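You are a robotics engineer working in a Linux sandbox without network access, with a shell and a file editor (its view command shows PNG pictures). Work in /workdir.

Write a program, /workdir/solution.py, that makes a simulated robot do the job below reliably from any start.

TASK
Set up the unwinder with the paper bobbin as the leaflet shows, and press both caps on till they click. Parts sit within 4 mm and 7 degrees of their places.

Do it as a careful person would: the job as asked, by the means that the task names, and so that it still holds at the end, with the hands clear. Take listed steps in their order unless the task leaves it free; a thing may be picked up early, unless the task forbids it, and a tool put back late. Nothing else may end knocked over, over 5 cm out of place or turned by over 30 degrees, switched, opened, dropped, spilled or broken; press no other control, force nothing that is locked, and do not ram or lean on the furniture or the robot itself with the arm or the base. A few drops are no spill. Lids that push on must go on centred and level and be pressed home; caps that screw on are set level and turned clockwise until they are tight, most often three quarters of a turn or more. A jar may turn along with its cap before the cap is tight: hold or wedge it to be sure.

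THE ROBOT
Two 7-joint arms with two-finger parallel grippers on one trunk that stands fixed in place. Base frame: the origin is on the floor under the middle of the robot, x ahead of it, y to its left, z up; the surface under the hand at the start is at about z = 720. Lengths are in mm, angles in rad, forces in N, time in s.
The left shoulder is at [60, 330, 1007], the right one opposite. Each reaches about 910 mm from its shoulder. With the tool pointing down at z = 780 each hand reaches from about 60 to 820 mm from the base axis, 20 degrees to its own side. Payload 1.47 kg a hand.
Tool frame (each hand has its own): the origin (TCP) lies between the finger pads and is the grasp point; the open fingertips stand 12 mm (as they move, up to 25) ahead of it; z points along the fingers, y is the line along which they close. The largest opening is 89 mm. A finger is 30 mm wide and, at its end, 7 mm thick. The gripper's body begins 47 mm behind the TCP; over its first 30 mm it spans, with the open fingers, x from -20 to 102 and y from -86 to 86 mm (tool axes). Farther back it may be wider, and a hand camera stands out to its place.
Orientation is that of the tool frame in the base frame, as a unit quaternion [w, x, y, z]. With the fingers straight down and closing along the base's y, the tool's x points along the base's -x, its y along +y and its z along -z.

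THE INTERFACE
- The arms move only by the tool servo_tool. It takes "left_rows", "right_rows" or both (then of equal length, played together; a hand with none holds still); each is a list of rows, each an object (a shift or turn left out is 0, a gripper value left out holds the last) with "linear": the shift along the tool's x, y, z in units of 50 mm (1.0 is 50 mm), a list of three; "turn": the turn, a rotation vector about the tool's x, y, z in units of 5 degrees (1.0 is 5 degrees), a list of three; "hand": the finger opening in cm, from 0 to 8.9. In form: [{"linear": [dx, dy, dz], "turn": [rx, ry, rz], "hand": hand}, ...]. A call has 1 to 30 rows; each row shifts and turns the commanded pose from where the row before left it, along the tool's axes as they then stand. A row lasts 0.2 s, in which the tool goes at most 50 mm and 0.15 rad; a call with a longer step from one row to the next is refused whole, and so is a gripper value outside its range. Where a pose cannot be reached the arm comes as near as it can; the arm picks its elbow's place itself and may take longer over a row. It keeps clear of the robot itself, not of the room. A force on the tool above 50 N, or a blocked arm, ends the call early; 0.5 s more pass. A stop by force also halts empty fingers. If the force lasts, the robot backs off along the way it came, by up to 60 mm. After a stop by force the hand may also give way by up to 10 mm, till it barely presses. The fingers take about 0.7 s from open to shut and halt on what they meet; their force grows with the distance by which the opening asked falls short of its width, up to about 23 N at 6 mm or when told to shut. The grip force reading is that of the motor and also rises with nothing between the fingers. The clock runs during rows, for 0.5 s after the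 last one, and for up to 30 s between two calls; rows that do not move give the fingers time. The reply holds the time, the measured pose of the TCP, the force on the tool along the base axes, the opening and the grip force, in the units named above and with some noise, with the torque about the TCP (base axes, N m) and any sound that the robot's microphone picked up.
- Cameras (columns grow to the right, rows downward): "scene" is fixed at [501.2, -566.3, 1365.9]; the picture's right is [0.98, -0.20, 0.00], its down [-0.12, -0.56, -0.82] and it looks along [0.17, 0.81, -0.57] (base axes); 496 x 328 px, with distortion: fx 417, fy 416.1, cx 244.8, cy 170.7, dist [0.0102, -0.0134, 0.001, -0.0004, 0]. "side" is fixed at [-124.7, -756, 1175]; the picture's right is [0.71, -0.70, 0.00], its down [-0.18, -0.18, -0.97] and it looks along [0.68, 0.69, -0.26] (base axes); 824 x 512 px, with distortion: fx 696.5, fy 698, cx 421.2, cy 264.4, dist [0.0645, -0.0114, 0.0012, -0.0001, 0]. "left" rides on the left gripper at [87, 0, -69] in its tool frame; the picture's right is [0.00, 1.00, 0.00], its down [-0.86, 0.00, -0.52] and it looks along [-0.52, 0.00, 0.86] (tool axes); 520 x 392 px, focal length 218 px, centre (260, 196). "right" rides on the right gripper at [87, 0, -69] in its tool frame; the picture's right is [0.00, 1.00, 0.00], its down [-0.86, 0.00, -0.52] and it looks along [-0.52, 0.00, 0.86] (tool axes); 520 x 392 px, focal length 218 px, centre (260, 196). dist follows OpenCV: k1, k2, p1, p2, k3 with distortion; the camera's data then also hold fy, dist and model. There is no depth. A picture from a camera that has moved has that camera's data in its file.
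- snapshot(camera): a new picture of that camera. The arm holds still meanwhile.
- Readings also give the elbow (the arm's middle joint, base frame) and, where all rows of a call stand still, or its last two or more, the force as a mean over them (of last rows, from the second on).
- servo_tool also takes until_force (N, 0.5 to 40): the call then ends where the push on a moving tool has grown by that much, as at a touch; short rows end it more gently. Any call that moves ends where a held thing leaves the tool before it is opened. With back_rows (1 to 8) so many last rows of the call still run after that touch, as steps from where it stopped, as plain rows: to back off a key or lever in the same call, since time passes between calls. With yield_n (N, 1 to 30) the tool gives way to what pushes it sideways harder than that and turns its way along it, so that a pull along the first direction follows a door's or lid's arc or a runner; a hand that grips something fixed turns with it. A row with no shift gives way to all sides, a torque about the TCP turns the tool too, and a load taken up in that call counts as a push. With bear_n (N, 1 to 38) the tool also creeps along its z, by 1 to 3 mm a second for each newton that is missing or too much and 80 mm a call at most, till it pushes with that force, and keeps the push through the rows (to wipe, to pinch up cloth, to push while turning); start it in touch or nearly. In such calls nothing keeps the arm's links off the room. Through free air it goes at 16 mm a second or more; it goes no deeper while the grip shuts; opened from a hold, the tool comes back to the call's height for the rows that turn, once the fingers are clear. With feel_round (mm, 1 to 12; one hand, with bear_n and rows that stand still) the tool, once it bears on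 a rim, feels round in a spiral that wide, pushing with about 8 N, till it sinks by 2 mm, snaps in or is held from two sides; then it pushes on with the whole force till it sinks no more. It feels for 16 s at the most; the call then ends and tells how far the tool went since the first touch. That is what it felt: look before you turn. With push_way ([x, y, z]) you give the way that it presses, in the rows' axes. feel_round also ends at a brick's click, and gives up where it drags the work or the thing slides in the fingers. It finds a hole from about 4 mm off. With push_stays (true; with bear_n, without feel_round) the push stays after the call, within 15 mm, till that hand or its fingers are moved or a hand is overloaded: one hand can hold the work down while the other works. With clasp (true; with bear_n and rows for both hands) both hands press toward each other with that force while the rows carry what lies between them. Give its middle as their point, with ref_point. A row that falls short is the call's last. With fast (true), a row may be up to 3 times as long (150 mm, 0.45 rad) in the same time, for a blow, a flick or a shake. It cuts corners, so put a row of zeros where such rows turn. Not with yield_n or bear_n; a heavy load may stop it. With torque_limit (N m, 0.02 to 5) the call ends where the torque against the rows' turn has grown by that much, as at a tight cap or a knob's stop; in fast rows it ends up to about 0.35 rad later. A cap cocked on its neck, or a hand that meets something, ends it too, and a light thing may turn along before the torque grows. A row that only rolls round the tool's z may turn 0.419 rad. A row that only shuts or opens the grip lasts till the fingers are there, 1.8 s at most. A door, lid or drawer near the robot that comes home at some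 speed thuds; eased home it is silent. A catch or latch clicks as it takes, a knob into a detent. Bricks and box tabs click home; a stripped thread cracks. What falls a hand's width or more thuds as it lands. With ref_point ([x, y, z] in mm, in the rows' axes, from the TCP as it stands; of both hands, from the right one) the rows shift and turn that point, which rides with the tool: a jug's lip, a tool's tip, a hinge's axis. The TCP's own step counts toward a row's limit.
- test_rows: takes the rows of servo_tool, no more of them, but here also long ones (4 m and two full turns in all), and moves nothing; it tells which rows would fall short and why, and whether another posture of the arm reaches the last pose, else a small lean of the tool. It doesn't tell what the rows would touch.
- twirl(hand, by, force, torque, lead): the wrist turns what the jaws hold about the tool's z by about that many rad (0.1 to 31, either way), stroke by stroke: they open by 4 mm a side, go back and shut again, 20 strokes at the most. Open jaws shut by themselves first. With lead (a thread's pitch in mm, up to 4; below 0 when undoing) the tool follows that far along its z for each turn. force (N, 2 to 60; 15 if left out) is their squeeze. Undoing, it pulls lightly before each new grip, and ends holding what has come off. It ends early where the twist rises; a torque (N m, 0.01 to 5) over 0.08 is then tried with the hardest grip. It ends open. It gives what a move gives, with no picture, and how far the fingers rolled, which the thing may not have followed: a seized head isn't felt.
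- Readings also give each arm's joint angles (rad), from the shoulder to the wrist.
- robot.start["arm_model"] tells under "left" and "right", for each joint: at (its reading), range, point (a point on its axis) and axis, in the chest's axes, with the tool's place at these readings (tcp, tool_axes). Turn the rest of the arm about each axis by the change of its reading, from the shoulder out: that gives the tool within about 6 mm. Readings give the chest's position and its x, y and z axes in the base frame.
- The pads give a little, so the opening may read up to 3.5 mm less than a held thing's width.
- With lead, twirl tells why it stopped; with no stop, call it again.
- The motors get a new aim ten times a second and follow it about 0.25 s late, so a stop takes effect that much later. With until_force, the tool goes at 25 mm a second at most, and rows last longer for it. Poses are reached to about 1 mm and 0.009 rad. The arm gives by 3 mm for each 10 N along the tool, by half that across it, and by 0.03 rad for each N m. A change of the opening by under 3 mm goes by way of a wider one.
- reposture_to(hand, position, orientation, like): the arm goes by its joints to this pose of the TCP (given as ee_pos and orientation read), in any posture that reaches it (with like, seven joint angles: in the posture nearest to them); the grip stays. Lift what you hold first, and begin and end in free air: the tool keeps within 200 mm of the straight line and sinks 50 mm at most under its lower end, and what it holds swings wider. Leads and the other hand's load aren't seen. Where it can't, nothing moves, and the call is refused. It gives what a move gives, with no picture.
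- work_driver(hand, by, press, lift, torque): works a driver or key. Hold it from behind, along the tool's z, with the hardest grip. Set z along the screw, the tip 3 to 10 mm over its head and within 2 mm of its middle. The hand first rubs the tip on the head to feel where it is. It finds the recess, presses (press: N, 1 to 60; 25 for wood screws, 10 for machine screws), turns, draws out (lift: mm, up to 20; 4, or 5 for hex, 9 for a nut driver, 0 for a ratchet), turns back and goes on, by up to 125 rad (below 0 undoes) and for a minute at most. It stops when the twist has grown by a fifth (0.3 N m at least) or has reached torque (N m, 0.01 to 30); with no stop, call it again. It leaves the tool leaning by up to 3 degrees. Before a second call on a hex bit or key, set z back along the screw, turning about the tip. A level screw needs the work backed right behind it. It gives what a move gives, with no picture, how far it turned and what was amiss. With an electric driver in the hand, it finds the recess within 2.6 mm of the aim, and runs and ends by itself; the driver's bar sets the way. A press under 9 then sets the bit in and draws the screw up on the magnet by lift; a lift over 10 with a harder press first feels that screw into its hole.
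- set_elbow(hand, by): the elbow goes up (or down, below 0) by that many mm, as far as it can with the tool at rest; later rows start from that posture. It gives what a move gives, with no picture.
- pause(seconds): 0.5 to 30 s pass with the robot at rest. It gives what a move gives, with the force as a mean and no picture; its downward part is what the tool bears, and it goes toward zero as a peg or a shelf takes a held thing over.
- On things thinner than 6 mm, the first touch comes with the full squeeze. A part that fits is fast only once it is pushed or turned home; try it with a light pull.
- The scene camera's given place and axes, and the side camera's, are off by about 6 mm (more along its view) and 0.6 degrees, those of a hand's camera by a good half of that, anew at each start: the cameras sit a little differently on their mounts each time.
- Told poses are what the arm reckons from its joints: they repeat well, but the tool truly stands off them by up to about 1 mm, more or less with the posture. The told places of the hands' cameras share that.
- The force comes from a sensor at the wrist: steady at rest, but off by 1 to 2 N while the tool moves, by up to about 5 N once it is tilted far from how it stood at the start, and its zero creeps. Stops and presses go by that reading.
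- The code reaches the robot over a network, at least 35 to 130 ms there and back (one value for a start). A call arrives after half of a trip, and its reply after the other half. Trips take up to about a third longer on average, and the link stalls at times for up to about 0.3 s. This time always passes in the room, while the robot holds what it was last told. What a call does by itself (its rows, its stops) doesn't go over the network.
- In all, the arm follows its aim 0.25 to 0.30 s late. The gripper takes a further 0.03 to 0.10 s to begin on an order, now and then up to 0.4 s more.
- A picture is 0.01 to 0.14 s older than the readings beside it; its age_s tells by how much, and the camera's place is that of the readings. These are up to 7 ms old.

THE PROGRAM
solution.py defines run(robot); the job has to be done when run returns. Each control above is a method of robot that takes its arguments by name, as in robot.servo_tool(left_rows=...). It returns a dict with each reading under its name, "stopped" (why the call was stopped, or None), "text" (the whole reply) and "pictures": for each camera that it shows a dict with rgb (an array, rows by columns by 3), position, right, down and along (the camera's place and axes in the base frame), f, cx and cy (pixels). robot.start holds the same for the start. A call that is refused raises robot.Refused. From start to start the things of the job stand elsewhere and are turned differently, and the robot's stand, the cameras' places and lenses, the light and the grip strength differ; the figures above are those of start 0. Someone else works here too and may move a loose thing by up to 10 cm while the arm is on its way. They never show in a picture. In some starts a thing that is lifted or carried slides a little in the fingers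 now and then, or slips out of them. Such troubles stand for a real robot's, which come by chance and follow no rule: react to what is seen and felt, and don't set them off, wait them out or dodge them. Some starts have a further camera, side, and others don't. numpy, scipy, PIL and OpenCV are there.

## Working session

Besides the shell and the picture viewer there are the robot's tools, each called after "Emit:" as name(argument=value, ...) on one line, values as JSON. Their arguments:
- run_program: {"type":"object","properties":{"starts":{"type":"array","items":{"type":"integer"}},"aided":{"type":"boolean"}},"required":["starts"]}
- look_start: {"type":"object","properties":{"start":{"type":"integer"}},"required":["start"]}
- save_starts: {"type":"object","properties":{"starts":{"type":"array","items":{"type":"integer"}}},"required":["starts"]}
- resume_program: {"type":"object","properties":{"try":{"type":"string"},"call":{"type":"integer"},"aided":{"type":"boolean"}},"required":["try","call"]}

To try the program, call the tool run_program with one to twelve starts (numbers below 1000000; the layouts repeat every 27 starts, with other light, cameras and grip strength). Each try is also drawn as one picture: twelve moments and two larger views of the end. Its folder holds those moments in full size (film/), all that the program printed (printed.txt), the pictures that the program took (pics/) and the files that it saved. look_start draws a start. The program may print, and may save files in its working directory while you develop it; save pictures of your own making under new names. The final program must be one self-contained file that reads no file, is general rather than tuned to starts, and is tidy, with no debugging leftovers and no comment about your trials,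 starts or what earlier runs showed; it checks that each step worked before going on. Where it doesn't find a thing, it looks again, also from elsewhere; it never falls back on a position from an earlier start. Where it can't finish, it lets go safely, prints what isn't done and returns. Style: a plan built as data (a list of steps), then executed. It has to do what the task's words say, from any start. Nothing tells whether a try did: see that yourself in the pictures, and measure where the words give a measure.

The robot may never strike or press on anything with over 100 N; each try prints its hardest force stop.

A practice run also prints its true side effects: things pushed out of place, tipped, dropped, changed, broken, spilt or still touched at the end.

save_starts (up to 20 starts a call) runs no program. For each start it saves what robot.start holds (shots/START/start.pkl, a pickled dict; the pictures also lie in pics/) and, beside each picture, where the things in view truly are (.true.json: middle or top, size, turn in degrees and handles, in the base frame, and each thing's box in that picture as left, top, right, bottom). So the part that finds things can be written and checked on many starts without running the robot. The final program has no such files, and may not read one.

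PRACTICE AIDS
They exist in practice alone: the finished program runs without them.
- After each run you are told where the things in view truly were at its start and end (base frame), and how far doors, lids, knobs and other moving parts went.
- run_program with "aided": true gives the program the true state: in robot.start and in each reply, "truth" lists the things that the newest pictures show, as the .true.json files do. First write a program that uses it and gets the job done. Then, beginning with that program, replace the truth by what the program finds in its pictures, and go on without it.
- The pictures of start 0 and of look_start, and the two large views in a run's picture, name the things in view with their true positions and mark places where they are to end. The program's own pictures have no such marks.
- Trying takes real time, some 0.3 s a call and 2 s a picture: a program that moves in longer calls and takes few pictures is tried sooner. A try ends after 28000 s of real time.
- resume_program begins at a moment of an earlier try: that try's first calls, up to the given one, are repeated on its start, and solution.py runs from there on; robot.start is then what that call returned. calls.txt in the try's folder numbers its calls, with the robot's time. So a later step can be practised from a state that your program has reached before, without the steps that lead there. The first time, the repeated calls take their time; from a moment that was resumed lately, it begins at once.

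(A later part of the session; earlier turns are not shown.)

```bash
cd /workdir && for r in 015_start3 015_start24; do echo == $r; W=170 dev/lg $r | grep -v "cand\|route\|stand" | sed -n 1,75p; done
```

```text
== 015_start3
  60.9 hover brake disc left [ -1.9 -14.9  -7.4] 25 [665.  323.7 751.7  -6.8  -0. ] [-0.1  0.1  0. ] [0.2 0.  0.6] 0.63 true [ 0.2 -0.7  0.2]
  69.0 gripped 8.9 9 [-0.4  0.2 -0.3]
  72.5 in hand [ 0.6 -0.1  0.7] [ 0.4 -0.  -0.1] 0.77 true [ 0.1 -0.9 -0.2]
  82.0 in hand [ 0.3 -0.1  0.4] [ 0.4  0.  -0. ] 0.75 true [-0.4 -0.1 -0.9]
  86.5 enter [0. 0. 0.] 5 8.12 [ 0.6 -0.3 -0.9]
  88.2 slide brake disc 6 -56.32 [ 1.  -0.2 -1.7]
  93.6 slide brake disc 9 -1.0 [-0.2 -1.1 -3.8]
 100.4 slide brake disc 6 -0.24 [ 0.7 -0.7 -0.5]
 104.5 seated brake disc [ 0.1 -0.3 -0. ] [-1.9  0.   0.5] 0.81
 112.9 hover side flange left [ -3.  -24.8  -6.9] 25 [755.6 277.6 787.7  -6.7   0. ] [0.1 0.1 0. ] [0.1 0.  0.2] 0.63 true [-0.8  0.4 -0.4]
 121.4 gripped 8.9 9 [-0.1 -0.2 -0.3]
 124.9 in hand [0.3 0.1 0.7] [-0.  -0.  -0.1] 0.84 true [-0.6  0.2 -0.4]
 134.2 in hand [0.1 0.1 0.5] [-0.  -0.  -0.1] 0.9 true [-0.5 -0.4 -0.4]
 138.8 enter [0. 0. 0.] 5 7.41 [ 0.4  0.1 -0.7]
 145.5 slide side flange 6 -0.31 [-0.3 -1.1 -1.8]
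 149.8 seated side flange [-0.2 -1.2 -0.1] [-0.7 -0.  -0.3] 0.84
 162.0 hover wooden hub right [ -0.  -0. -84.] 25 [ 686.6 -227.9  745.7    7.    -0. ] [ 0.5 -1.5 -0. ] [-0. -0.  1.] 0.23 true [0.5 0.8 0.3]
 170.3 gripped 35.3 35.9 [ 0.   0.1 -0.6]
 173.7 in hand [-0.   0.   0.2] [-2.2  0.   0.1] 0.75 true [ 0.4  0.7 -0.1]
 178.0 in hand [0.1 0.  0.4] [-2.3  0.  -0.2] 0.85 true [ 0.1  0.6 -0.6]
 183.2 enter [0. 0. 0.] 5 8.34 [-0.2  0.  -0.3]
 189.0 slide wooden hub 6 -0.48 [-0.5 -0.8 -0.5]
 193.3 seated wooden hub [-0.1 -0.3 -0.4] [-0.6 -0.  -0.3] 0.86
 202.6 hover paper bobbin right [  2.6 -24.9   6. ] 25 [ 816.6 -218.4  777.9    6.4   -0. ] [ 1.9  0.4 -0. ] [0.2 0.  0.4] 0.35 true [-1.  -0.5 -0.5]
 211.2 gripped 43.9 44 [-0.3 -0.1 -0.4]
 214.6 in hand [ 0.6  0.1 -4.3] [-0.4 -0.   0. ] 0.51 true [-0.5  0.3 -1.2]
 218.6 in hand [-1.4 -0.1  3.3] [ 0.4 -0.  -0.2] 0.87 true [-1.  -0.1  3.3]
 224.3 enter [0. 0. 0.] 5 8.97 [-0.2  0.  -2.4]
 226.8 slide paper bobbin 6 -0.12 [ 0.  -0.1 -2.5]
 231.0 seated paper bobbin [ -0.3 -18.3  -1. ] [0.2 0.  0.3] 0.78
 244.1 push [-0.6 -1.   0.7]
 246.3 seated paper bobbin [-0.5 -1.2 -0.6] [-1.6  0.  -0.2] 0.62
 258.8 hover side flange left [ -2.9 -24.8  -6.7] 25 [763.4 347.3 787.8  -6.7   0. ] [-0.  -0.   0.1] [0. 0. 0.] 0.72 true [-0.7 -0.3 -0.6]
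 267.1 gripped 8.9 9 [-0.1  0.1 -0.1]
 270.6 in hand [ 0.5 -0.   0.3] [ 0.2  0.  -0.2] 0.85 true [-0.8 -0.1 -0.9]
 281.3 in hand [ 0.2 -0.1 -0.1] [ 0.1  0.  -0.2] 0.9 true [-0.3 -0.5 -1. ]
 283.4 not arrived [-0.7  0.6  1.2] [ 0.3 -0.1  0.1]
 287.2 enter [0. 0. 0.] 5 8.15 [ 0.3  0.1 -1.3]
 288.6 slide side flange 6 -4.16 [-0.1 -3.9  0.2]
 289.9 slide side flange 9 -3.89 [ 0.5 -8.  -0.7]
 291.2 slide side flange 12 -3.92 [  4.1 -12.9  -2.7]
 292.4 slide side flange 15 -4.07 [  7.2 -18.2  -4.5]
 292.4 TROUBLE it sticks on the shaft
 296.2    . l [ 683.   -30.  1008.1] F [ 0.3  0.  -0.9] w 0.0 stopped in row 6 (left hand): the held thing left the tool; the commanded pose is now the measured one 
 298.8 not arrived [-0.4  0.9 -5. ] [-0.2  0.3 -0.1]
 300.1 seated side flange [  0.1 -14.8   0. ] [-0.5 -0.   1.5] 0.3
 303.6 seated side flange [ -0.  -11.3  -0. ] [ 4.8 -0.  -0. ] 0.12
 308.1 seated side flange [ -0.2 -18.1   0. ] [ 4.5  0.  -2. ] 0.28
 359.5 examine side flange 4 [696.  -37.6 800.  -31.4  23.2] 0.07 true [ 2.1 21.7 15.8] 107 
 408.3 examine side flange 4 [703.6 -32.7 798.6 -11.6  16.2] 0.1 true [ 0.1 12.5 21.8] 107 
 435.6 GIVE UP the side flange was not found
== 015_start24
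  56.7 hover brake disc left [  3.5 -14.6  13.5] 25 [627.7 252.1 751.7  13.2   0. ] [0.9 0.1 0. ] [-0.1  0.  -0.3] 0.47 true [0.6 0.8 0.1]
  64.6 gripped 9.2 9 [-0.2  0.4  0.2]
  68.1 in hand [-0.8  0.  -0.7] [ 0.5 -0.   0.2] 0.71 true [ 0.7  0.5 -0.1]
  76.6 in hand [-0.3  0.1 -0.4] [ 0.6 -0.   0.1] 0.85 true [ 1.2  0.2 -0.2]
  81.1 enter [0. 0. 0.] 5 8.41 [-0.6  1.8 -1.2]
  86.9 slide brake disc 6 -0.07 [-0.6  1.7 -1.2]
  93.4 slide brake disc 6 -0.31 [ 1.7 -5.1 -1.1]
  96.0 not arrived [-1.8 -5.9  0.3] [ 0.7 -0.3 -0.3]
  99.8 not arrived [ 0.9  5.3 -0.5] [-0.9  0.3  0.4]
 101.0 seated brake disc [-0.2 -1.2  0. ] [-1.4 -0.  -1. ] 0.62
 109.2 hover side flange left [  5.5 -24.4  12.8] 25 [727.7 239.4 787.6  12.6  -0. ] [ 0.6  0.3 -0.1] [-0.1  0.  -0.2] 0.62 true [ 1.1  0.3 -1.1]
 117.4 gripped 9.2 9 [-0.2  0.6  0.1]
 120.8 in hand [ 0.5 -0.2  0. ] [ 0.2 -0.  -0. ] 0.82 true [ 0.5  0.2 -1. ]
 129.5 in hand [ 0.5 -0.3 -0.4] [0.3 0.  0.1] 0.86 true [ 0.4 -0.7 -0.6]
 134.3 enter [0. 0. 0.] 5 8.69 [-0.7  1.7 -2. ]
 141.7 slide side flange 6 -0.1 [-0.5 -3.8 -2.8]
 144.3 not arrived [-0.6 -5.2  0.7] [ 0.7 -0.3 -0.2]
 147.3 seated side flange [-0.2 -1.5  0. ] [-0.  -0.  -2.1] 0.79
 164.8 spots -30 0 2
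 170.8 spots -300 21 2
 185.7 hover paper bobbin right [  8.  -23.7  18.6] 0.0 [ 727.4 -101.7  777.8   18.6   -0. ] [ 1.4  0.3 -0.1] [0. 0. 0.] 0.62 true [-0.2  1.7 -0.8]
 194.8 gripped 44.0 44 [-0.2 -0.1 -0.3]
 201.9 in hand [ 0.2  0.  -1.2] [-0.3 -0.  -0.3] 0.88 true [ 0.7  1.1 -1.1]
 207.2 down [-0.2  0.4 -0.8] [-2.   0.2 -2.2]
 219.3 hover wooden hub right [  0.    0.  -66.1] 25 [ 602.4 -137.4  745.7   18.7   -0. ] [ 2.6 -6.  -0. ] [-0.   0.  -5.1] 0.39 true [-0.2  0.5  0.3]
 227.5 gripped 35.2 35.9 [ 0.2 -0.3 -0.6]
 230.9 in hand [ 0.2  0.  -4.3] [-4.8 -0.   0. ] 0.62 true [-0.   0.8 -4.7]
 234.7 in hand [-0.  0. -0.] [ 1. -0. -0.] 0.82 true [-0.6  1.2 -1. ]
 239.7 enter [0. 0. 0.] 5 8.23 [-2.1  0.3 -1. ]
 242.5 slide wooden hub 6 -36.42 [-1.3  2.7 -1.1]
 244.0 slide wooden hub 9 -35.12 [-1.5  2.2 -1. ]
 246.1 slide wooden hub 12 -29.4 [-1.7  3.3 -0.9]
 249.9 slide wooden hub 15 -0.55 [-7.  -6.4  1.8]
 255.1 seated wooden hub [-0.  -0.1  0. ] [-0.1  0.  -0.3] 0.82
 264.5 hover paper bobbin right [ -0. -25.  -0.] 25 [ 690.  -304.4  768.9    0.1   -0.3] [-0.6 -0.2 -1.2] [-0.3 -0.   0.2] 0.7 true [ 0.9  1.4 -0.3]
 273.4 gripped 44.0 44 [-0.2  0.1 -0.5]
 276.8 in hand [ 0.6 -0.1 -0.1] [0.4 0.  0.1] 0.91 true [ 0.9  0.2 -0.9]
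 281.1 in hand [-2.  -0.4 -3.1] [-0.   0.   0.1] 0.74 true [-2.1  0.5 -3.2]
 286.9 enter [0. 0. 0.] 5 7.85 [-1.8  0.3 -2.9]
 289.4 slide paper bobbin 6 0.05 [-1.6  0.3 -2.9]
 293.4 seated paper bobbin [ -0.3 -17.5  -1.2] [-0.3  0.  -0.6] 0.89
 306.1 push [-1.  -0.4 -0. ]
 308.3 seated paper bobbin [-0.2 -0.3 -1. ] [-0.3 -0.   0.2] 0.88
 322.0 hover side flange left [  5.6 -24.4  12.8] 25 [712.1 307.5 787.7  13.1  -0. ] [0.5 0.5 0. ] [0.1 0.  0.2] 0.71 true [ 1.   0.3 -0.1]
 329.9 gripped 8.8 9 [-0.2  0.4 -0.1]
 333.3 in hand [-0.1 -0.  -0.5] [ 0.3  0.  -0.3] 0.81 true [ 0.5  0.1 -1.2]
 343.3 in hand [ 0.4 -0.2 -0.2] [0.4 0.  0.1] 0.87 true [ 0.7  0.7 -0.9]
 347.9 enter [0. 0. 0.] 5 7.55 [-0.8  1.6 -1.7]
 349.3 slide side flange 6 -4.22 [-1.6 -2.4 -0.8]
 350.5 slide side flange 9 -3.79 [ 0.1 -6.4 -1.1]
 351.7 slide side flange 12 -3.77 [  1.2 -10.   -2. ]
 352.9 slide side flange 15 -4.05 [  4.1 -14.7  -4. ]
 352.9 TROUBLE it sticks on the shaft
 357.1    . l [673.2 -23.1 890.1] F [ 1.3 -1.  -5.6] w 9.2 stopped in row 6 (left hand): the force on the tool passed its limit at 50 N (the readings are from after the s
 359.7 seated side flange [ -0.1 -12.5  -0.1] [-0.8 -0.  -1. ] 0.64
 372.6 push [-1.2 -0.  -0.1]
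 374.9 seated side flange [-0.9 -0.2  0.1] [-0.5  0.   0.1] 0.9
 387.4 hover axle cap right [ -0.   -0.  -70.8] 25 [ 680.2 -196.7  742.8   19.3    0. ] [ 1.3  0.2 -0. ] [0.  0.  0.1] 0.65 true [ 0.   0.8 -0.8]
 395.3 gripped 28.7 30.0 [ 0.5 -0.1 -0.3]
 398.8 in hand [0.2 0.  0.4] [ 0.   0.  -0.1] 0.85 true [ 0.3  0.6 -0.3]
 402.5 in hand [ 0.2 -0.   0.4] [-0. -0. -0.] 0.58 true [ 0.1  0.4 -0.5]
 407.2 enter [0. 0. 0.] 5 8.09 [-2.   0.4 -0.6]
 408.9 snap axle cap 8 1.81 [-2.3 -0.5 -0.6] False
 411.2    . r [698.8 -38.7 838.7] F [-2.5 -1.8 -0.7] w 28.7 FELT e row's line, as far along as the tool got heard: snap
 411.2 snap axle cap 14 0.38 [-2.5 -1.8 -0.7] True
 415.6 seated axle cap [ 0.3  0.3 -0.1] [2.6 0.  0.9] 0.77
 428.1 hover guide roller left [ -0.   -0.  -77.1] 25 [573.7 239.9 740.   13.   -0. ] [0.5 1.2 0.1] [-0.  -0.   0.2] 0.83 true [ 1.3 -0.2  0. ]
 436.2 gripped 23.6 24.2 [ 0.1 -0.2 -0.2]
 439.6 in hand [0.2 0.  0.4] [-0.2 -0.   0.2] 0.89 true [ 0.7  0.1 -0.5]
 448.4 in hand [ 0.2 -0.   0.5] [-0.1  0.   0.3] 0.9 true [0.4 0.3 0.5]
 453.8 enter [0. 0. 0.] 5 8.42 [-0.7  1.9 -1.7]
 460.4 slide guide roller 6 0.05 [ 1.3 -4.  -3.6]
 465.0 seated guide roller [-0.4 -0.   0. ] [-0.4 -0.   0.2] 0.89
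 476.7 hover pin cap right [ -0.   -0.  -71.2] 25 [ 617.8 -215.5  738.3   17.6    0. ] [ 1.4  1.  -0. ] [ 0.  -0.  -1.2] 0.74 true [ 0.1 -0.5 -0.3]
 484.9 gripped 0.0 21.0 [ 0.3 -0.  -0.2]
```

```bash
cd /workdir && for r in 015_start23 015_start2 015_start13; do echo == $r; W=150 dev/lg $r | grep -v "cand\|route\|stand\|gripped" | grep -B3 -A2 "TROUBLE\|slide.* 9 \|enter.*\] 9\|passed" | head -70; done
```

```text
== 015_start23
 169.3 in hand [0.5 0.  1.9] [-1.5 -0.   0.1] 0.73 true [2.3 1.7 0. ]
 173.6 in hand [0.4 0.  2.1] [-1.1 -0.  -0.2] 0.77 true [ 2.9  1.7 -0.3]
 178.0 enter [0. 0. 0.] 5 -0.76 [-1.2  1.2 -0.8]
 180.0 enter [0. 0. 0.] 9 6.45 [-3.  -0.5 -2.1]
 181.3 slide wooden hub 6 -59.7 [-1.4  0.5 -1.3]
 182.6 slide wooden hub 9 -59.62 [-3.3 -0.8 -1.9]
 184.2 slide wooden hub 12 -59.52 [-1.5 -0.5 -2.1]
 185.9 slide wooden hub 15 -59.13 [-1.8 -0.4 -1.9]
 185.9 TROUBLE it sticks on the shaft
 190.7 in hand [0.3 0.  2.1] [ 0.2 -0.  -0.2] 0.56 true [2.4 1.4 0.9]
 196.1 down [1.1 1.  2.6] [-0.6  0.1  0.4]
--
 269.4 in hand [-0.2 -0.   0.3] [-0.  -0.  -0.5] 0.78 true [-1.2  1.8 -0.3]
 277.3 in hand [-0.2  0.   2.5] [-0.3 -0.  -0.1] 0.78 true [3.4 1.1 2. ]
 281.5 enter [0. 0. 0.] 5 -3.2 [-0.3  0.  -0.8]
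 283.6 enter [0. 0. 0.] 9 -3.35 [ 0.1 -1.  -0.9]
 286.1 not arrived [-1.5 -0.1  0.7] [-0.4  0.4  0.2]
 289.1 enter [0.  0.  2.5] 5 -3.21 [ 0.  -0.2 -0.9]
 291.1 enter [0.  0.  2.5] 9 -3.23 [ 0.1 -0.4 -0.6]
 295.2 enter [2.2 0.  1.3] 5 -3.18 [-0.1  0.4 -1.1]
 297.2 enter [2.2 0.  1.3] 9 -3.14 [ 0.  -0.2 -0.8]
 301.6 enter [ 2.2  0.  -1.2] 5 -3.26 [ 0.2 -0.6 -0.7]
 303.6 enter [ 2.2  0.  -1.2] 9 -3.33 [-0.2 -0.2 -0.8]
 307.7 enter [ 0.   0.  -2.5] 5 -1.98 [-0.8  0.5 -0.7]
 309.3 enter [ 0.   0.  -2.5] 9 -1.83 [-1.2  0.5 -0.8]
 311.7 not arrived [ 1.5 -0.2 -0.4] [-0.2  0.4 -0.1]
 315.6 enter [-2.2  0.  -1.3] 5 7.53 [-1.1 -0.1 -1.2]
 316.9 slide wooden hub 6 -58.92 [-1.6  0.1 -1.3]
 318.3 slide wooden hub 9 -58.88 [-1.4  0.2 -1.2]
 319.7 slide wooden hub 12 -58.7 [-1.5  0.2 -1.2]
 321.4 slide wooden hub 15 -58.38 [-1.2  0.2 -1.1]
 321.4 TROUBLE it sticks on the shaft
 330.0 in hand [ 0.1 -0.   1.1] [ 1.6  0.  -0.1] 0.62 true [-0.9  5.1 -0.4]
 335.0 down [0.5 0.6 4.3] [ 0.1  0.3 -0.2]
--
 412.2 in hand [ 0.3 -0.   2.2] [-0.2  0.  -0.2] 0.77 true [2.5 0.2 0.3]
 417.8 enter [0. 0. 0.] 5 7.9 [-1.3  0.  -3.1]
 419.2 slide wooden hub 6 -58.25 [-1.6 -0.2 -2.1]
 420.7 slide wooden hub 9 -57.6 [-1.   0.2 -2.5]
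 422.2 slide wooden hub 12 -57.34 [-1.9 -0.4 -2.8]
 424.0 slide wooden hub 15 -57.23 [-1.4 -0.6 -3. ]
 424.0 TROUBLE it sticks on the shaft
 428.9 in hand [ 0.3 -0.   1.8] [1.2 0.  0.1] 0.6 true [2.4 0.7 1.6]
 434.1 down [0.7 1.1 1.9] [-0.7  0.3 -0.2]
--
 507.9 in hand [-0.5 -0.   0. ] [-0.2  0.  -0.3] 0.79 true [-2.   1.4 -0. ]
 516.0 in hand [-0.6  0.   0.2] [-0.2 -0.  -0. ] 0.77 true [ 2.5 -1.5  0.8]
 520.9 enter [0. 0. 0.] 5 -0.8 [-0.1  0.2 -1.1]
 522.9 enter [0. 0. 0.] 9 -0.14 [-1.   0.5 -1.2]
 527.6 enter [0.  0.  2.5] 5 -0.74 [ 0.  -0.4 -1. ]
 529.7 enter [0.  0.  2.5] 9 -0.74 [-0.6 -0.4 -1. ]
 534.3 enter [2.2 0.  1.3] 5 -0.56 [ 0.   0.  -1.1]
 536.4 enter [2.2 0.  1.3] 9 -0.61 [-0.6  0.  -0.4]
 541.1 enter [ 2.2  0.  -1.2] 5 -0.7 [-0.2 -0.2 -1.2]
 543.1 enter [ 2.2  0.  -1.2] 9 -0.74 [-0.1 -0.2 -1.1]
 547.8 enter [ 0.   0.  -2.5] 5 1.53 [-1.1  0.8 -0.6]
 549.8 enter [ 0.   0.  -2.5] 9 1.53 [-1.1  1.1 -0.7]
 555.0 enter [-2.2  0.  -1.3] 5 7.46 [-0.2  0.7 -1. ]
 556.5 slide wooden hub 6 -55.32 [-1.3  1.  -1. ]
 558.0 slide wooden hub 9 -55.86 [-1.   0.  -1.1]
 559.4 slide wooden hub 12 -55.16 [-1.1  0.7 -1.1]
 565.3 slide wooden hub 15 -1.55 [-2.8 -0.8 -3.1]
--
 725.1 in hand [-0.2  0.   0.6] [-0. -0.  0.] 0.78 true [ 0.3 -1.   1.3]
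 730.1 in hand [-0.   0.   0.5] [-0.  -0.   0.1] 0.41 true [ 2.1 -0.9  0.9]
 734.6 enter [0. 0. 0.] 5 0.69 [-1.2  0.4 -2.3]
 736.4 enter [0. 0. 0.] 9 0.76 [-1.8 -0.3 -1.3]
 741.3 enter [0.  0.  2.5] 5 -0.51 [-0.7  0.  -0.6]
 743.2 enter [0.  0.  2.5] 9 -0.56 [-0.7 -0.5 -0.7]
 747.7 enter [2.2 0.  1.3] 5 -0.67 [-0.5  0.3 -0.9]
== 015_start2
  63.7 hover brake disc left [-11.7 -22.1 -27.9] 25 [692.8 382.8 751.7 -27.6   0. ] [ 0.7 -0.2 -0. ] [0.1 0.  0.2] 0.57 true [0.2 0.2 0.3]
  75.7 in hand [-0.1  0.1  0.3] [-0.3 -0.   0.4] 0.87 true [-0.7 -0.2  0.1]
  82.5    . l [692.8  11.2 871.9] F [-0.1 -0.8  0.9] w 0.0  heard: thud
  82.5 TROUBLE it is not between the fingers
  85.3 seated brake disc [ 0.  -6.7 -0. ] [ 0.4 -0.  -0.5] 0.07
  90.9 seated brake disc [ 0.1 -5.2 -0. ] [0.3 0.  0.5] 0.04
--
 254.9 in hand [0.2 0.  0.4] [-1.8 -0.  -0.2] 0.79 true [ 0.4  1.9 -0.3]
 260.1 enter [0. 0. 0.] 5 8.77 [0.7 0.2 0.2]
 261.6 slide wooden hub 6 -56.63 [0.1 0.2 0.5]
 263.1 slide wooden hub 9 -56.43 [ 0.1 -0.1  0.4]
 264.8 slide wooden hub 12 -56.35 [-0.3 -0.3  0.3]
 266.5 slide wooden hub 15 -56.45 [-0.4 -0.3  0.1]
 266.5 TROUBLE it sticks on the shaft
 270.8 in hand [ 0.1 -0.   0.4] [-2.7  0.  -0.1] 0.54 true [-0.   1.6 -1.2]
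 276.2 down [ 1.2 -0.1  2.5] [-0.5 -0.2  0.5]
--
 362.2 in hand [ 0.5 -0.  -0.2] [-1.5  0.   0.1] 0.79 true [ 0.6  1.1 -1.1]
 367.7 enter [0. 0. 0.] 5 8.68 [0.6 0.1 0. ]
 369.3 slide wooden hub 6 -55.46 [ 0.5 -0.2  0.3]
 370.8 slide wooden hub 9 -54.65 [0.6 0.4 0.3]
 376.7 slide wooden hub 12 -0.8 [-6.5 -8.8  2.9]
 381.7 seated wooden hub [-0.4 -0.9 -0. ] [ 0.2  0.  -0.3] 0.82
--
 450.4 hover side flange left [-11.6 -22.1 -27.7] 25 [792.9 369.3 787.7 -27.7   0. ] [ 0.5 -0.4 -0. ] [0. 0. 0.] 0.76 true [ 0.3 -0.3  0.2]
 462.7 in hand [-0.2 -0.1 -0.5] [-0.1  0.   0.1] 0.76 true [-0.3 -0.6 -0.2]
 467.6    . l [ 749.1  309.5 1020.1] F [-1.4  0.3  0.4] w 0.0 stopped in row 11 (left hand): the held thing left the tool; the commanded pose is now t
 467.6 TROUBLE it slipped out of the fingers
 470.4 not arrived [ 0.6 -5.3  2.8] [ 0.2 -0.4 -0.6]
 471.8 seated side flange [ -0.2 -15.7   0. ] [-0.2 -0.  -0.2] 0.0
--
 571.5 seated side flange [-0.3 -1.  -0.2] [-0.3 -0.  -1.6] 0.72
 584.1 hover axle cap right [  5.    0.6 -82.6] 25 [ 724.3 -137.6  740.9    4.5    2.9] [ 0.1  1.9 -1.9] [ 2.9 -0.1 -3. ] 0.52 true [-0.4 -1.2  2.2]
 593.2    . r [ 724.7 -150.4  756. ] F [0.1 0.5 0.2] w 0.0 stopped in row 1 (right hand): the held thing left the tool; the commanded pose is now the 
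 593.2 TROUBLE it slipped out of the fingers
 594.4    . r [ 725.2 -150.5  756.7] F [1.2 0.3 2.3] w 33.2 stopped in row 1 (right hand): the force on the tool passed its limit at 50 N (the reading
 596.1 seated axle cap [0. 0. 0.] [0. 0. 0.] 0.0
 603.0 seated axle cap [-0.   4.2  0. ] [0.2 0.  0.1] 0.01
== 015_start13
  61.0 hover brake disc left [  1.5 -14.9   5.8] 25 [657.9 276.3 751.7   4.9   0. ] [-0.2  0.3  0. ] [-0.2  0.  -0.9] 0.47 true [-0.9 -0.3  0.5]
  72.5 in hand [-0.6 -0.2 -0.6] [ 0.4 -0.  -0.2] 0.74 true [-0.1 -1.1  0.1]
  78.3    . l [690.7  10.2 870.7] F [ 0.5 -0.9  0.1] w 0.0  heard: thud
  78.3 TROUBLE it is not between the fingers
  81.0 seated brake disc [ 0.1 -4.7 -0.1] [ 6.1 -0.  -1.3] 0.03
  86.3 seated brake disc [-0.  -5.7 -0. ] [ 0.2 -0.   0.5] 0.03
--
 119.4 examine brake disc 4 [706.3   9.7 743.9  -0.7  -0. ] 0.53 true [-0.3 -0.7  0.1] 90 
 130.6 hover brake disc left [ -0.3 -25.   -0.7] 25 [706.2   9.5 743.9  -0.8  -0. ] [-0.1 -0.2 -0. ] [-0.1  0.  -0.1] 0.55 true [-0.2 -0.5  0.2]
 142.7    . l [666.7  10.1 805.2] F [ 0.5 -1.3  0.5] w 0.0 stopped in row 1 (left hand): the held thing left the tool; the commanded pose is now the m
 142.7 TROUBLE it slipped out of the fingers
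 145.3 seated brake disc [ -0.4 -11.1  -0.2] [0.8 0.  0.2] 0.04
 150.9 seated brake disc [ -0.4 -84.   -0.2] [ 0.8  0.  -1.8] 0.08
 155.9 seated brake disc [  0.2 -56.3   0. ] [-1.5 -0.  -1. ] 0.09
 179.1 examine brake disc 3 [737.9   8.8 744.   -0.3   0. ] 0.48 true [-0.9  0.2  0. ] 90 
 189.0 hover brake disc left [ -0.2 -45.   -0.3] 25 [737.8   8.8 743.9  -1.5  -0. ] [-0.1 -0.  -0.1] [-0.9  0.  -0.9] 0.49 true [-0.5  0.1  0.6]
 196.7 TROUBLE the fingers met something on their way to it
 206.4 hover brake disc left [ -1.2 -45.   -1.5] 25 [737.8   8.8 743.9  -1.3   0. ] [-0.  0.  0.] [0.2 0.  0.2] 0.56 true [-0.5  0.1  0.6]
 220.3 in hand [-0.5  0.3 -0.6] [0.1 0.  0.5] 0.76 true [-0.4  0.4 -0.7]
--
 244.7 slide brake disc 6 -0.77 [ 0.7 -1.8  0.3]
 249.0 seated brake disc [-0.3 -0.8 -0. ] [ 0.4  0.  -0.1] 0.64
 255.7 hover side flange left [  2.3 -24.9   5.2] 25 [755.8 249.9 787.7   5.2   0. ] [ 0.4  0.  -0. ] [0. 0. 0.] 0.51 true [-1.   0.1 -0.3]
 267.3 TROUBLE it is not between the fingers
 269.9 seated side flange [-0.  -8.2  0. ] [ 0.2  0.  -0.4] 0.0
 275.1 seated side flange [ -0.  -11.2   0. ] [-2.8 -0.  -1.3] 0.0
--
 504.9 in hand [-0.1 -0.1 -0.1] [0.  0.  0.4] 0.85 true [-0.8 -0.1 -0.5]
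 510.0 enter [0. 0. 0.] 5 8.78 [ 0.4 -1.1 -0.7]
 511.5 slide side flange 6 -4.13 [ 0.5 -5.6  0.5]
 512.7 slide side flange 9 -3.29 [ 1.6 -8.6 -0.8]
 513.9 slide side flange 12 -2.79 [  2.8 -10.6  -1.4]
 515.1 slide side flange 15 -2.1 [  5.2 -13.2  -2.6]
 515.1 TROUBLE it sticks on the shaft
 518.5    . l [677.   25.7 890.3] F [ 3.7 -1.9 -4.8] w 9.2 stopped in row 3 (left hand): the force on the tool passed its limit at 50 N (the readings 
 521.8 seated side flange [  0.2 -14.1  -0.1] [-0.3 -0.  -0.2] 0.56
 534.9 push [-0.9  0.5 -1.1]
 537.1 seated side flange [-0.4 -1.2 -0.3] [-0.3  0.  -0. ] 0.88
 550.0 hover axle cap right [  -0.     0.  -100.8] 25 [ 682.1 -234.1  742.8  -10.7    0. ] [-0.1  0.2  0. ] [0. 0. 0.] 0.0 true [ 4.1 85.4 -0.8]
 550.0 TROUBLE it is no longer where it was seen
 552.0 seated axle cap [0. 0. 0.] [0. 0. 0.] 0.0
 558.0 seated axle cap [ 0.1 -2.4  0. ] [ 0.  -0.  -0.2] 0.01
```

```bash
cd /workdir && for r in 015_start0 015_start11 015_start23 015_start25 015_start2 014_start0 014_start11 014_start13 014_start25; do echo == $r; W=150 dev/lg $r | grep "slide side flange\|seated side flange\|seated paper" | tail -7; done; dev/lg 015_start3 281 300
```

```text
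== 015_start0
 304.9 seated paper bobbin [-0.5 -1.1 -0.9] [-1.1 -0.  -0.5] 0.77
 346.4 slide side flange 6 -4.66 [-0.9 -4.1  0. ]
 347.7 slide side flange 9 -3.87 [ 0.6 -7.8 -1. ]
 348.9 slide side flange 12 -3.85 [  1.8 -11.7  -1.2]
 350.2 slide side flange 15 -3.86 [  4.2 -16.3  -2.8]
 356.6 seated side flange [ -0.2 -12.7  -0.5] [-0.3 -0.  -1.4] 0.71
 372.0 seated side flange [-0.5 -0.9 -0.3] [-0.2  0.  -0. ] 0.94
== 015_start11
 347.6 seated paper bobbin [-1.  -0.8 -0.9] [-1.4 -0.   0.4] 0.67
 388.5 slide side flange 6 -4.89 [-0.8 -5.4 -0.2]
 389.8 slide side flange 9 -4.4 [-0.3 -9.1 -0.3]
 391.0 slide side flange 12 -4.54 [  0.4 -13.6  -0.6]
 392.2 slide side flange 15 -4.52 [  3.  -17.9  -2.1]
 398.2 seated side flange [ -0.2 -12.5  -0.4] [-0.1 -0.  -4.9] 0.72
 413.2 seated side flange [-0.7 -0.3  0.1] [-0.5 -0.  -0.1] 0.88
== 015_start23
 622.8 seated paper bobbin [-2.5 -4.4 -0.7] [-1.9 -0.   2.5] 0.14
 628.2 seated paper bobbin [-1.4 -0.7 -0.1] [-0.8  0.   0.4] 0.31
 668.4 slide side flange 6 -0.61 [-0.5 -1.9  0.9]
 674.8 slide side flange 6 -0.34 [-1.4 -5.3 -0.2]
 680.7 seated side flange [-0.  -4.6 -0. ] [ 2.  -0.  -1.8] 0.25
 685.5 seated side flange [-0.5 -7.7 -0.2] [ 8.5  0.  -2.4] 0.84
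 700.4 seated side flange [-0.7 -1.4 -0.5] [-0.   0.   0.1] 0.93
== 015_start25
 441.7 seated paper bobbin [-0.4 -1.6 -1.4] [-1.5 -0.  -0.4] 0.54
 484.3 slide side flange 6 -5.4 [ 0.2 -6.1  0.1]
 485.7 slide side flange 9 -4.44 [  1.3 -10.2  -0.4]
 486.9 slide side flange 12 -4.36 [  1.3 -14.2  -0.8]
 488.1 slide side flange 15 -4.47 [  4.4 -19.8  -2.9]
 493.9 seated side flange [  0.1 -14.3  -0.1] [-1.1 -0.  -5.5] 0.49
 508.6 seated side flange [-0.4 -0.7  0. ] [-0.5  0.  -0. ] 0.92
== 015_start2
 437.1 seated paper bobbin [-1.  -1.5 -0.9] [-1.4  0.  -0.2] 0.68
 471.8 seated side flange [ -0.2 -15.7   0. ] [-0.2 -0.  -0.2] 0.0
 476.2 seated side flange [-0.  -3.1 -0. ] [ 1.4 -0.   0.5] 0.0
 480.9 seated side flange [  0.1 -19.5   0. ] [ 0.9  0.  -1.1] 0.0
 560.4 slide side flange 6 0.16 [-0.7 -0.7 -0.6]
 567.0 slide side flange 6 0.1 [ 0.2 -2.5  0.8]
 571.5 seated side flange [-0.3 -1.  -0.2] [-0.3 -0.  -1.6] 0.72
== 014_start0
== 014_start11
== 014_start13
== 014_start25
 281.3    . l [677.8 -39.4 885. ] F [ 0.1  0.5 -1. ] w 8.9  
 281.3    view 36
 281.3 in hand [ 0.2 -0.1 -0.1] [ 0.1  0.  -0.2] 0.9 true [-0.3 -0.5 -1. ]
 283.4    . l [677.7 -37.3 885.6] F [ 0.3  0.1 -1. ] w 8.9  
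 283.4 not arrived [-0.7  0.6  1.2] [ 0.3 -0.1  0.1]
 284.6    . l [678.4 -38.9 884.4] F [ 0.4  0.2 -1. ] w 8.9  
 287.2    . l [678.6 -25.3 884.3] F [ 0.3  0.1 -1.3] w 8.9  
 287.2 enter [0. 0. 0.] 5 8.15 [ 0.3  0.1 -1.3]
 288.6    . l [677.5 -22.4 885. ] F [-0.1 -3.9  0.2] w 8.9  
 288.6 slide side flange 6 -4.16 [-0.1 -3.9  0.2]
 289.9    . l [676.9 -21.6 885.5] F [ 0.5 -8.  -0.7] w 8.9  
 289.9 slide side flange 9 -3.89 [ 0.5 -8.  -0.7]
 291.2    . l [676.6 -21.3 885.4] F [  4.1 -12.9  -2.7] w 8.9  
 291.2 slide side flange 12 -3.92 [  4.1 -12.9  -2.7]
 292.4    . l [676.4 -21.3 885.6] F [  7.2 -18.2  -4.5] w 8.9  
 292.4 slide side flange 15 -4.07 [  7.2 -18.2  -4.5]
 292.4 TROUBLE it sticks on the shaft
 294.2    . l [678.7 -23.7 883.9] F [ 0.2 -0.1 -1.1] w 8.9  
 294.2 route 138.37 176.95
 296.2    . l [ 683.   -30.  1008.1] F [ 0.3  0.  -0.9] w 0.0 row 6 (left hand): the held thing left the tool; the commanded pose is now the measured one 
 297.2    . l [ 683.2  -28.3 1003.1] F [ 0.2  0.2 -0.5] w 14.9  
 298.8    . l [ 664.   -28.1 1038.5] F [ 0.3  0.2 -0.4] w 14.9  
 298.8 not arrived [-0.4  0.9 -5. ] [-0.2  0.3 -0.1]
```

```bash
cd /workdir && awk '$1>=140 && $1<=148' runs/015_start24/log.txt | cut -c1-200; awk '$1>=92 && $1<=101' runs/015_start24/log.txt | cut -c1-200;  cat runs/015_*/log.txt | grep "not arrived" | awk '{$1="";print}' | sed 's/[][]/ /g' | awk '{d=sqrt($3*$3+$4*$4+$5*$5); printf "%d ", d}' | tr ' ' '\n' | sort -n | uniq -c
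```

```text
 140.9    . l [681.7  42.2 873.5] F [-0.5 -3.9 -3.1] w 8.8 j [ 0.5  0.6  0.   1.7 -0.4  0.5  0.8]  
 141.7    . l [681.6  42.2 873.6] F [-0.5 -3.8 -2.8] w 8.8 j [ 0.5  0.6  0.   1.7 -0.4  0.5  0.8]  
 141.7 slide side flange 6 -0.1 [-0.5 -3.8 -2.8]
 143.1    . l [681.8  42.3 873.7] F [-0.6  1.9 -1.2] w 14.5 j [ 0.5  0.6  0.   1.7 -0.4  0.5  0.8]  
 144.3    . l [681.7  42.3 873.6] F [-0.7  1.9 -1.1] w 14.5 j [ 0.5  0.6  0.   1.7 -0.4  0.5  0.8]  
 144.3 not arrived [-0.6 -5.2  0.7] [ 0.7 -0.3 -0.2]
 145.5    . l [682.   47.1 873.7] F [ 0.  -2.7 -0.9] w 15.1 j [ 0.5  0.6  0.   1.7 -0.4  0.6  0.8]  
 147.3    . l [657.4  50.8 926.7] F [-0.7  1.8 -1. ] w 14.5 j [ 0.5  0.4  0.   1.7 -0.4  0.6  0.7]  
 147.3    view 21
 147.3 seated side flange [-0.2 -1.5  0. ] [-0.  -0.  -2.1] 0.79
  93.4    . l [685.9  51.4 862. ] F [ 1.7 -5.1 -1.1] w 9.2 j [ 0.4  0.6  0.   1.7 -0.4  0.5  0.8]  
  93.4 slide brake disc 6 -0.31 [ 1.7 -5.1 -1.1]
  94.8    . l [685.9  51.3 862. ] F [-0.8  1.9 -1. ] w 14.5 j [ 0.4  0.6  0.   1.7 -0.4  0.5  0.8]  
  96.0    . l [685.9  51.3 862. ] F [-0.8  1.9 -1.1] w 14.5 j [ 0.4  0.6  0.   1.7 -0.4  0.5  0.8]  
  96.0 not arrived [-1.8 -5.9  0.3] [ 0.7 -0.3 -0.3]
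  97.6    . l [686.6  55.4 862.6] F [-0.7 -5.7 -0.6] w 16.0 j [ 0.4  0.6  0.   1.7 -0.4  0.5  0.7]  
  99.8    . l [663.2  62.5 915.6] F [-0.7  1.9 -1.1] w 14.5 j [ 0.4  0.4  0.   1.7 -0.4  0.6  0.7]  
  99.8 not arrived [ 0.9  5.3 -0.5] [-0.9  0.3  0.4]
 101.0    . l [662.9  57.9 916.2] F [-0.9  2.  -1.3] w 14.5 j [ 0.4  0.4  0.   1.7 -0.4  0.6  0.7]  
 101.0    view 16
 101.0 seated brake disc [-0.2 -1.2  0. ] [-1.4 -0.  -1. ] 0.62
      7 1
      5 5
      3 6
     10 10
     16 11
      2 37
     22 39
      2 40
     26 132
```

```bash
cd /workdir && grep -h "refused" runs/01[2345]_*/log.txt | cut -c8-330 | sort | uniq -c | sort -rn | head; awk '$1>=824 && $1<=867' runs/015_start24/log.txt | cut -c1-220; awk '$1>=583 && $1<=597' runs/015_start2/log.txt | cut -c1-200
```

```text
     21 refused it found no way there; nothing moved
 824.1    . r [ 574.6 -115.6  820.8] F [-1.3  0.2 -1.8] w 88.7 j [ 0.8  0.5 -0.1  2.  -1.1  0.9  1.3]  
 824.1    view 87
 824.1 examine pin cap 4 [ 614.1 -177.3  735.7  -76.    90. ] 0.71 true [-1.   0.3  0. ] 180 [0.2, 0.11, 0.13, 0.11]
 831.3    . r [ 574.2 -115.7  979.9] F [-1.2  0.  -2. ] w 88.7 j [ 0.8  0.2 -0.1  1.9 -0.9  1.1  1. ]  
 832.9    . r [ 601.4 -244.7  980.2] F [-2.   0.6 -1. ] w 88.7 j [ 0.4 -0.  -0.2  2.2 -0.2  0.5  0.3]  
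 834.1    . r [ 601.5 -244.6  976.9] F [-2.2  0.7 -0.8] w 88.7 j [ 0.4 -0.  -0.2  2.2 -0.2  0.5  0.3]  
 834.1    view 88
 834.1 spots -300 39 8
 836.9    . r [ 400.  -330.6 1059.8] F [-1.2  0.6 -0.1] w 88.7 j [-0.  -0.7 -0.   2.5  0.   1.1 -0. ]  
 838.1    . r [ 400.1 -330.5 1059.8] F [-1.3  0.4 -0.4] w 88.7 j [-0.  -0.7 -0.   2.5  0.   1.1 -0. ]  
 838.1 refused it found no way there; nothing moved
 842.0    . l [ 549.7 -190.9  982.1] F [-1.3  2.8 -0.2] w 88.7 j [ 0.7  0.9  0.6  0.9 -1.1  1.4  1.1]  
 842.0 not arrived [-5.3 10.   2.1] [0.7 0.8 0.1]
 842.8    . l [ 550.8 -191.2  981.9] F [-1.1  3.  -0.4] w 88.7 j [ 0.7  0.9  0.6  0.9 -1.1  1.4  1.1]  
 842.8 not arrived [-4.2  9.7  1.9] [0.8 0.8 0.2]
 844.1    . l [ 550.5 -191.4  981.7] F [-1.1  2.9 -0.6] w 32.8 j [ 0.7  0.9  0.6  0.9 -1.1  1.5  1.1]  
 844.1 not arrived [-17.2  23.1 129.4] [ 0.5  0.6 -0.1]
 844.9    . l [ 550.5 -191.4  981.8] F [-1.2  2.9 -0.5] w 32.8 j [ 0.7  0.9  0.6  0.9 -1.1  1.5  1.1]  
 844.9 not arrived [-17.2  23.1 129.5] [ 0.5  0.6 -0.1]
 844.9 TROUBLE the left arm did not get where it was sent
 845.7    . l [ 548.9 -191.4  983.7] F [-1.1  2.8 -0.5] w 32.8 j [ 0.7  0.9  0.6  0.9 -1.1  1.5  1.1]  
 845.7 not arrived [ 20.9   8.8 -30. ] [0. 0. 0.]
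 846.5    . l [ 548.9 -191.4  983.9] F [-1.3  2.8 -0.4] w 32.8 j [ 0.7  0.9  0.6  0.9 -1.1  1.5  1.1]  
 846.5 not arrived [ 20.9   8.8 -29.8] [0. 0. 0.]
 850.6    . l [ 399.9  305.9 1060. ] F [ 0.1  1.  -0.7] w 32.8 j [ 0.1 -0.7  0.   2.5 -0.   1.1  0.1]  
 852.2    . l [ 400.1  305.6 1060.1] F [-0.2  1.1 -0.6] w 88.7 j [ 0.1 -0.7  0.   2.5 -0.   1.1  0.1]  
 853.8    . r [ 600.8 -243.6  979.7] F [-2.1  0.7 -1. ] w 88.7 j [ 0.1 -0.   0.   2.2 -0.2  0.5  0.3]  
 855.0    . r [ 601.3 -244.6  977.2] F [-2.1  0.8 -0.7] w 88.7 j [ 0.1 -0.   0.   2.2 -0.2  0.5  0.3]  
 855.0    view 89
 855.0 spots -300 39 8
 857.7    . r [ 399.5 -330.2 1059.8] F [-1.6  0.6 -1. ] w 88.7 j [ 0.  -0.7 -0.   2.5 -0.   1.1  0. ]  
 858.9    . r [ 399.9 -330.  1059.8] F [-1.1  0.3 -0.4] w 88.7 j [ 0.  -0.7 -0.   2.5 -0.   1.1  0. ]  
 858.9 refused it found no way there; nothing moved
 862.8    . l [ 551.7 -190.2  981.6] F [-1.2  2.7 -0.4] w 88.7 j [ 0.7  0.9  0.6  0.9 -1.1  1.5  1.1]  
 862.8 not arrived [-3.3 10.7  1.6] [0.5 0.7 0.2]
 863.5    . l [ 551.7 -190.1  982. ] F [-1.1  3.1 -0.5] w 88.7 j [ 0.7  0.9  0.6  0.9 -1.1  1.4  1.1]  
 863.5 not arrived [-3.3 10.8  2. ] [0.5 0.6 0.1]
 864.9    . l [ 551.6 -190.1  982. ] F [-1.   3.1 -0.6] w 32.5 j [ 0.7  0.9  0.6  0.9 -1.1  1.4  1.1]  
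 864.9 not arrived [-16.1  24.4 129.7] [0.5 0.6 0.1]
 865.7    . l [ 551.6 -190.1  982. ] F [-1.   3.1 -0.6] w 32.5 j [ 0.7  0.9  0.6  0.9 -1.1  1.4  1.1]  
 865.7 not arrived [-16.1  24.4 129.7] [0.5 0.6 0.1]
 865.7 TROUBLE the left arm did not get where it was sent
 866.5    . l [ 551.6 -190.1  982. ] F [-1.   3.2 -0.5] w 32.5 j [ 0.7  0.9  0.6  0.9 -1.1  1.4  1.1]  
 866.5 not arrived [ 22.4   8.7 -31.9] [0. 0. 0.]
 584.1    . r [ 726.7 -157.4  829. ] F [0.  0.4 0.5] w 41.9 j [ 0.3  0.9 -0.1  1.1  0.2  1.2  1.6]  
 584.1    view 75
 584.1 hover axle cap right [  5.    0.6 -82.6] 25 [ 724.3 -137.6  740.9    4.5    2.9] [ 0.1  1.9 -1.9] [ 2.9 -0.1 -3. ] 0.52 true [-0.4 -1.2  2.2]
 586.2    . r [ 726.2 -156.8  800.8] F [0.1 0.6 0.3] w 41.9 j [ 0.3  0.9 -0.1  1.1  0.2  1.1  1.6]  
 590.3    . r [ 724.8 -150.4  756.5] F [0.1 0.2 0.2] w 41.9 j [ 0.3  1.  -0.1  1.1  0.2  1.   1.6]  
 591.8    . r [ 724.8 -150.5  756.5] F [0.3 0.3 0.1] w 41.9 j [ 0.3  1.  -0.1  1.1  0.2  1.   1.6]  
 593.2    . r [ 724.7 -150.4  756. ] F [0.1 0.5 0.2] w 0.0 j [ 0.3  1.  -0.1  1.1  0.2  1.   1.6] stopped in row 1 (right hand): the held thing left the tool; the commanded pose is now the measured on
 593.2 TROUBLE it slipped out of the fingers
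 594.4    . r [ 725.2 -150.5  756.7] F [1.2 0.3 2.3] w 33.2 j [ 0.3  1.  -0.1  1.1  0.2  1.   1.6] stopped in row 1 (right hand): the force on the tool passed its limit at 50 N (the readings are from 
 596.1    . r [ 724.5 -156.1  794.9] F [0.2 0.5 0.5] w 33.5 j [ 0.3  0.9 -0.1  1.1  0.2  1.1  1.6]  
 596.1    view 76
 596.1 seated axle cap [0. 0. 0.] [0. 0. 0.] 0.0
```

```bash
cd /workdir && cat dev/t2.py dev/t6.py; ls runs/015_start24 runs/015_start24/film | head -30
```

```text
exec(open('/workdir/dev/lib.py').read())
import json,types
from multiprocessing import Pool
stands=json.load(open('/workdir/dev/stands.json'))
d=pickle.load(open('/workdir/shots/0/start.pkl','rb'))
def log_reply(*a): pass
R=types.SimpleNamespace(start=d); arms=[Arm(R,h) for h in('left','right')]
def job(s):
    y=round((stands[str(s)][1]-6)/50)*50+5.7
    B=Bench(standing(705,y,720,0),y+483); B.loose=[Loose(PARTS[n],standing(c[0],c[1],TRAY+PARTS[n].radius,(yaw+90)%180-90)) for n,c,yaw,_ in truth(s)]
    B.loose.sort(key=lambda t:-t.pose[1,3])
    out=[]; t=time.time()
    for st in PLAN:
        th=[x for x in B.loose if x.part is st.part][-1]
        w=B.direct(arms,st,th)
        if w is None: out.append('NONE             ')
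        else:
            b=bearing(w.tool)
            out.append('%s%3d,%3d,%4d/%2d %.1f'%(w.arm.side[0],*b,w.roll,min(B.pick_play(w),B.put_play(w,st,B.lying(th)))))
        B.loose.remove(th); B.mounted.append(st)
    return ' '.join(['%2d'%s,'%3d'%y,'|'.join(out),str(round(time.time()-t,1))])
with Pool(2) as P:
    for l in P.map(job,list(map(int,sys.argv[1:])) or range(27)): print(l)
# offline: planning for dropped parts (true poses from the drop runs) and for the normal layouts
exec(open('/workdir/dev/lib.py').read())
import json
class R: pass
r=R(); r.start=pickle.load(open(sorted(glob.glob('/workdir/shots/*/start.pkl'))[0],'rb'))
def log_reply(*a): pass
arms=[Arm(r,'left'),Arm(r,'right')]
sy=155.7; stand=shift(705,sy,720)
cases=[(0,(183,17),90,0),(0,(-30,103),90,0),(0,(-14,-70),90,0),(1,(132,-155),90,0),(1,(112,-53),90,0),(1,(-3,-180),79,6),(1,(5,-90),0,0),(3,(21,-100),38,-153),(3,(90,-229),77,0),(3,(-96,-168),0,48),(3,(33,-186),0,-84),(2,(-63,-69),0,-31),(2,(0,-50),0,80),(2,(61,-148),0,-48),(2,(61,-148),90,0),(5,(9,-97),90,0),(5,(-37,-115),-90,0),(5,(-52,-137),0,160),(5,(-52,-137),0,90),(7,(-68,-136),90,0),(7,(-44,-155),0,-130),(6,(-171,242),0,-62),(6,(-49,-151),0,-25)]
for k,(x,y),pitch,yaw in cases:
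    step=PLAN[k]; b=Bench(stand,sy+480); b.mounted=PLAN[:k]
    th=Loose(step.part,standing(705+x,sy+y,TABLE+step.part.height(pitch),yaw,pitch)); b.loose=[th]
    t0=time.time(); w=b.direct(arms,step,th); kind='direct'; n=0
    if w is None:
        picks=b.picks_to_move(arms,th); n=len(picks); kind='aside'
        spots=sorted([(705+xx,sy+yy) for xx in (-110,-70,-30,10,50) for yy in (-450,-410,-130,-170,130,400)],key=lambda s:math.dist(s,th.pose[:2,3]))
        w=b.aside(picks,spots,lambda rest:b.would_serve(arms,step,th,th,rest))
    print(step.part.name,(x,y),pitch,yaw,kind,n,None if w is None else (w.arm.side,bearing(w.tool).round(),w.roll if w.spot is None else ((place_of(w.spot)-(705,sy,720,0,0)).round(),bearing(w.spot@w.grip.pose).round())),'%.1fs'%(time.time()-t0))
runs/015_start24:
calls.txt
film
film.png
log.txt
pics
printed.txt
solution.py
v001.pkl
v002.pkl
v003.pkl
v004.pkl
v005.pkl
v006.pkl
v007.pkl
v008.pkl
v009.pkl
v010.pkl
v011.pkl
v012.pkl
v013.pkl
v014.pkl
v015.pkl
v016.pkl
v017.pkl
v018.pkl
v019.pkl
v020.pkl
v021.pkl
v022.pkl
```

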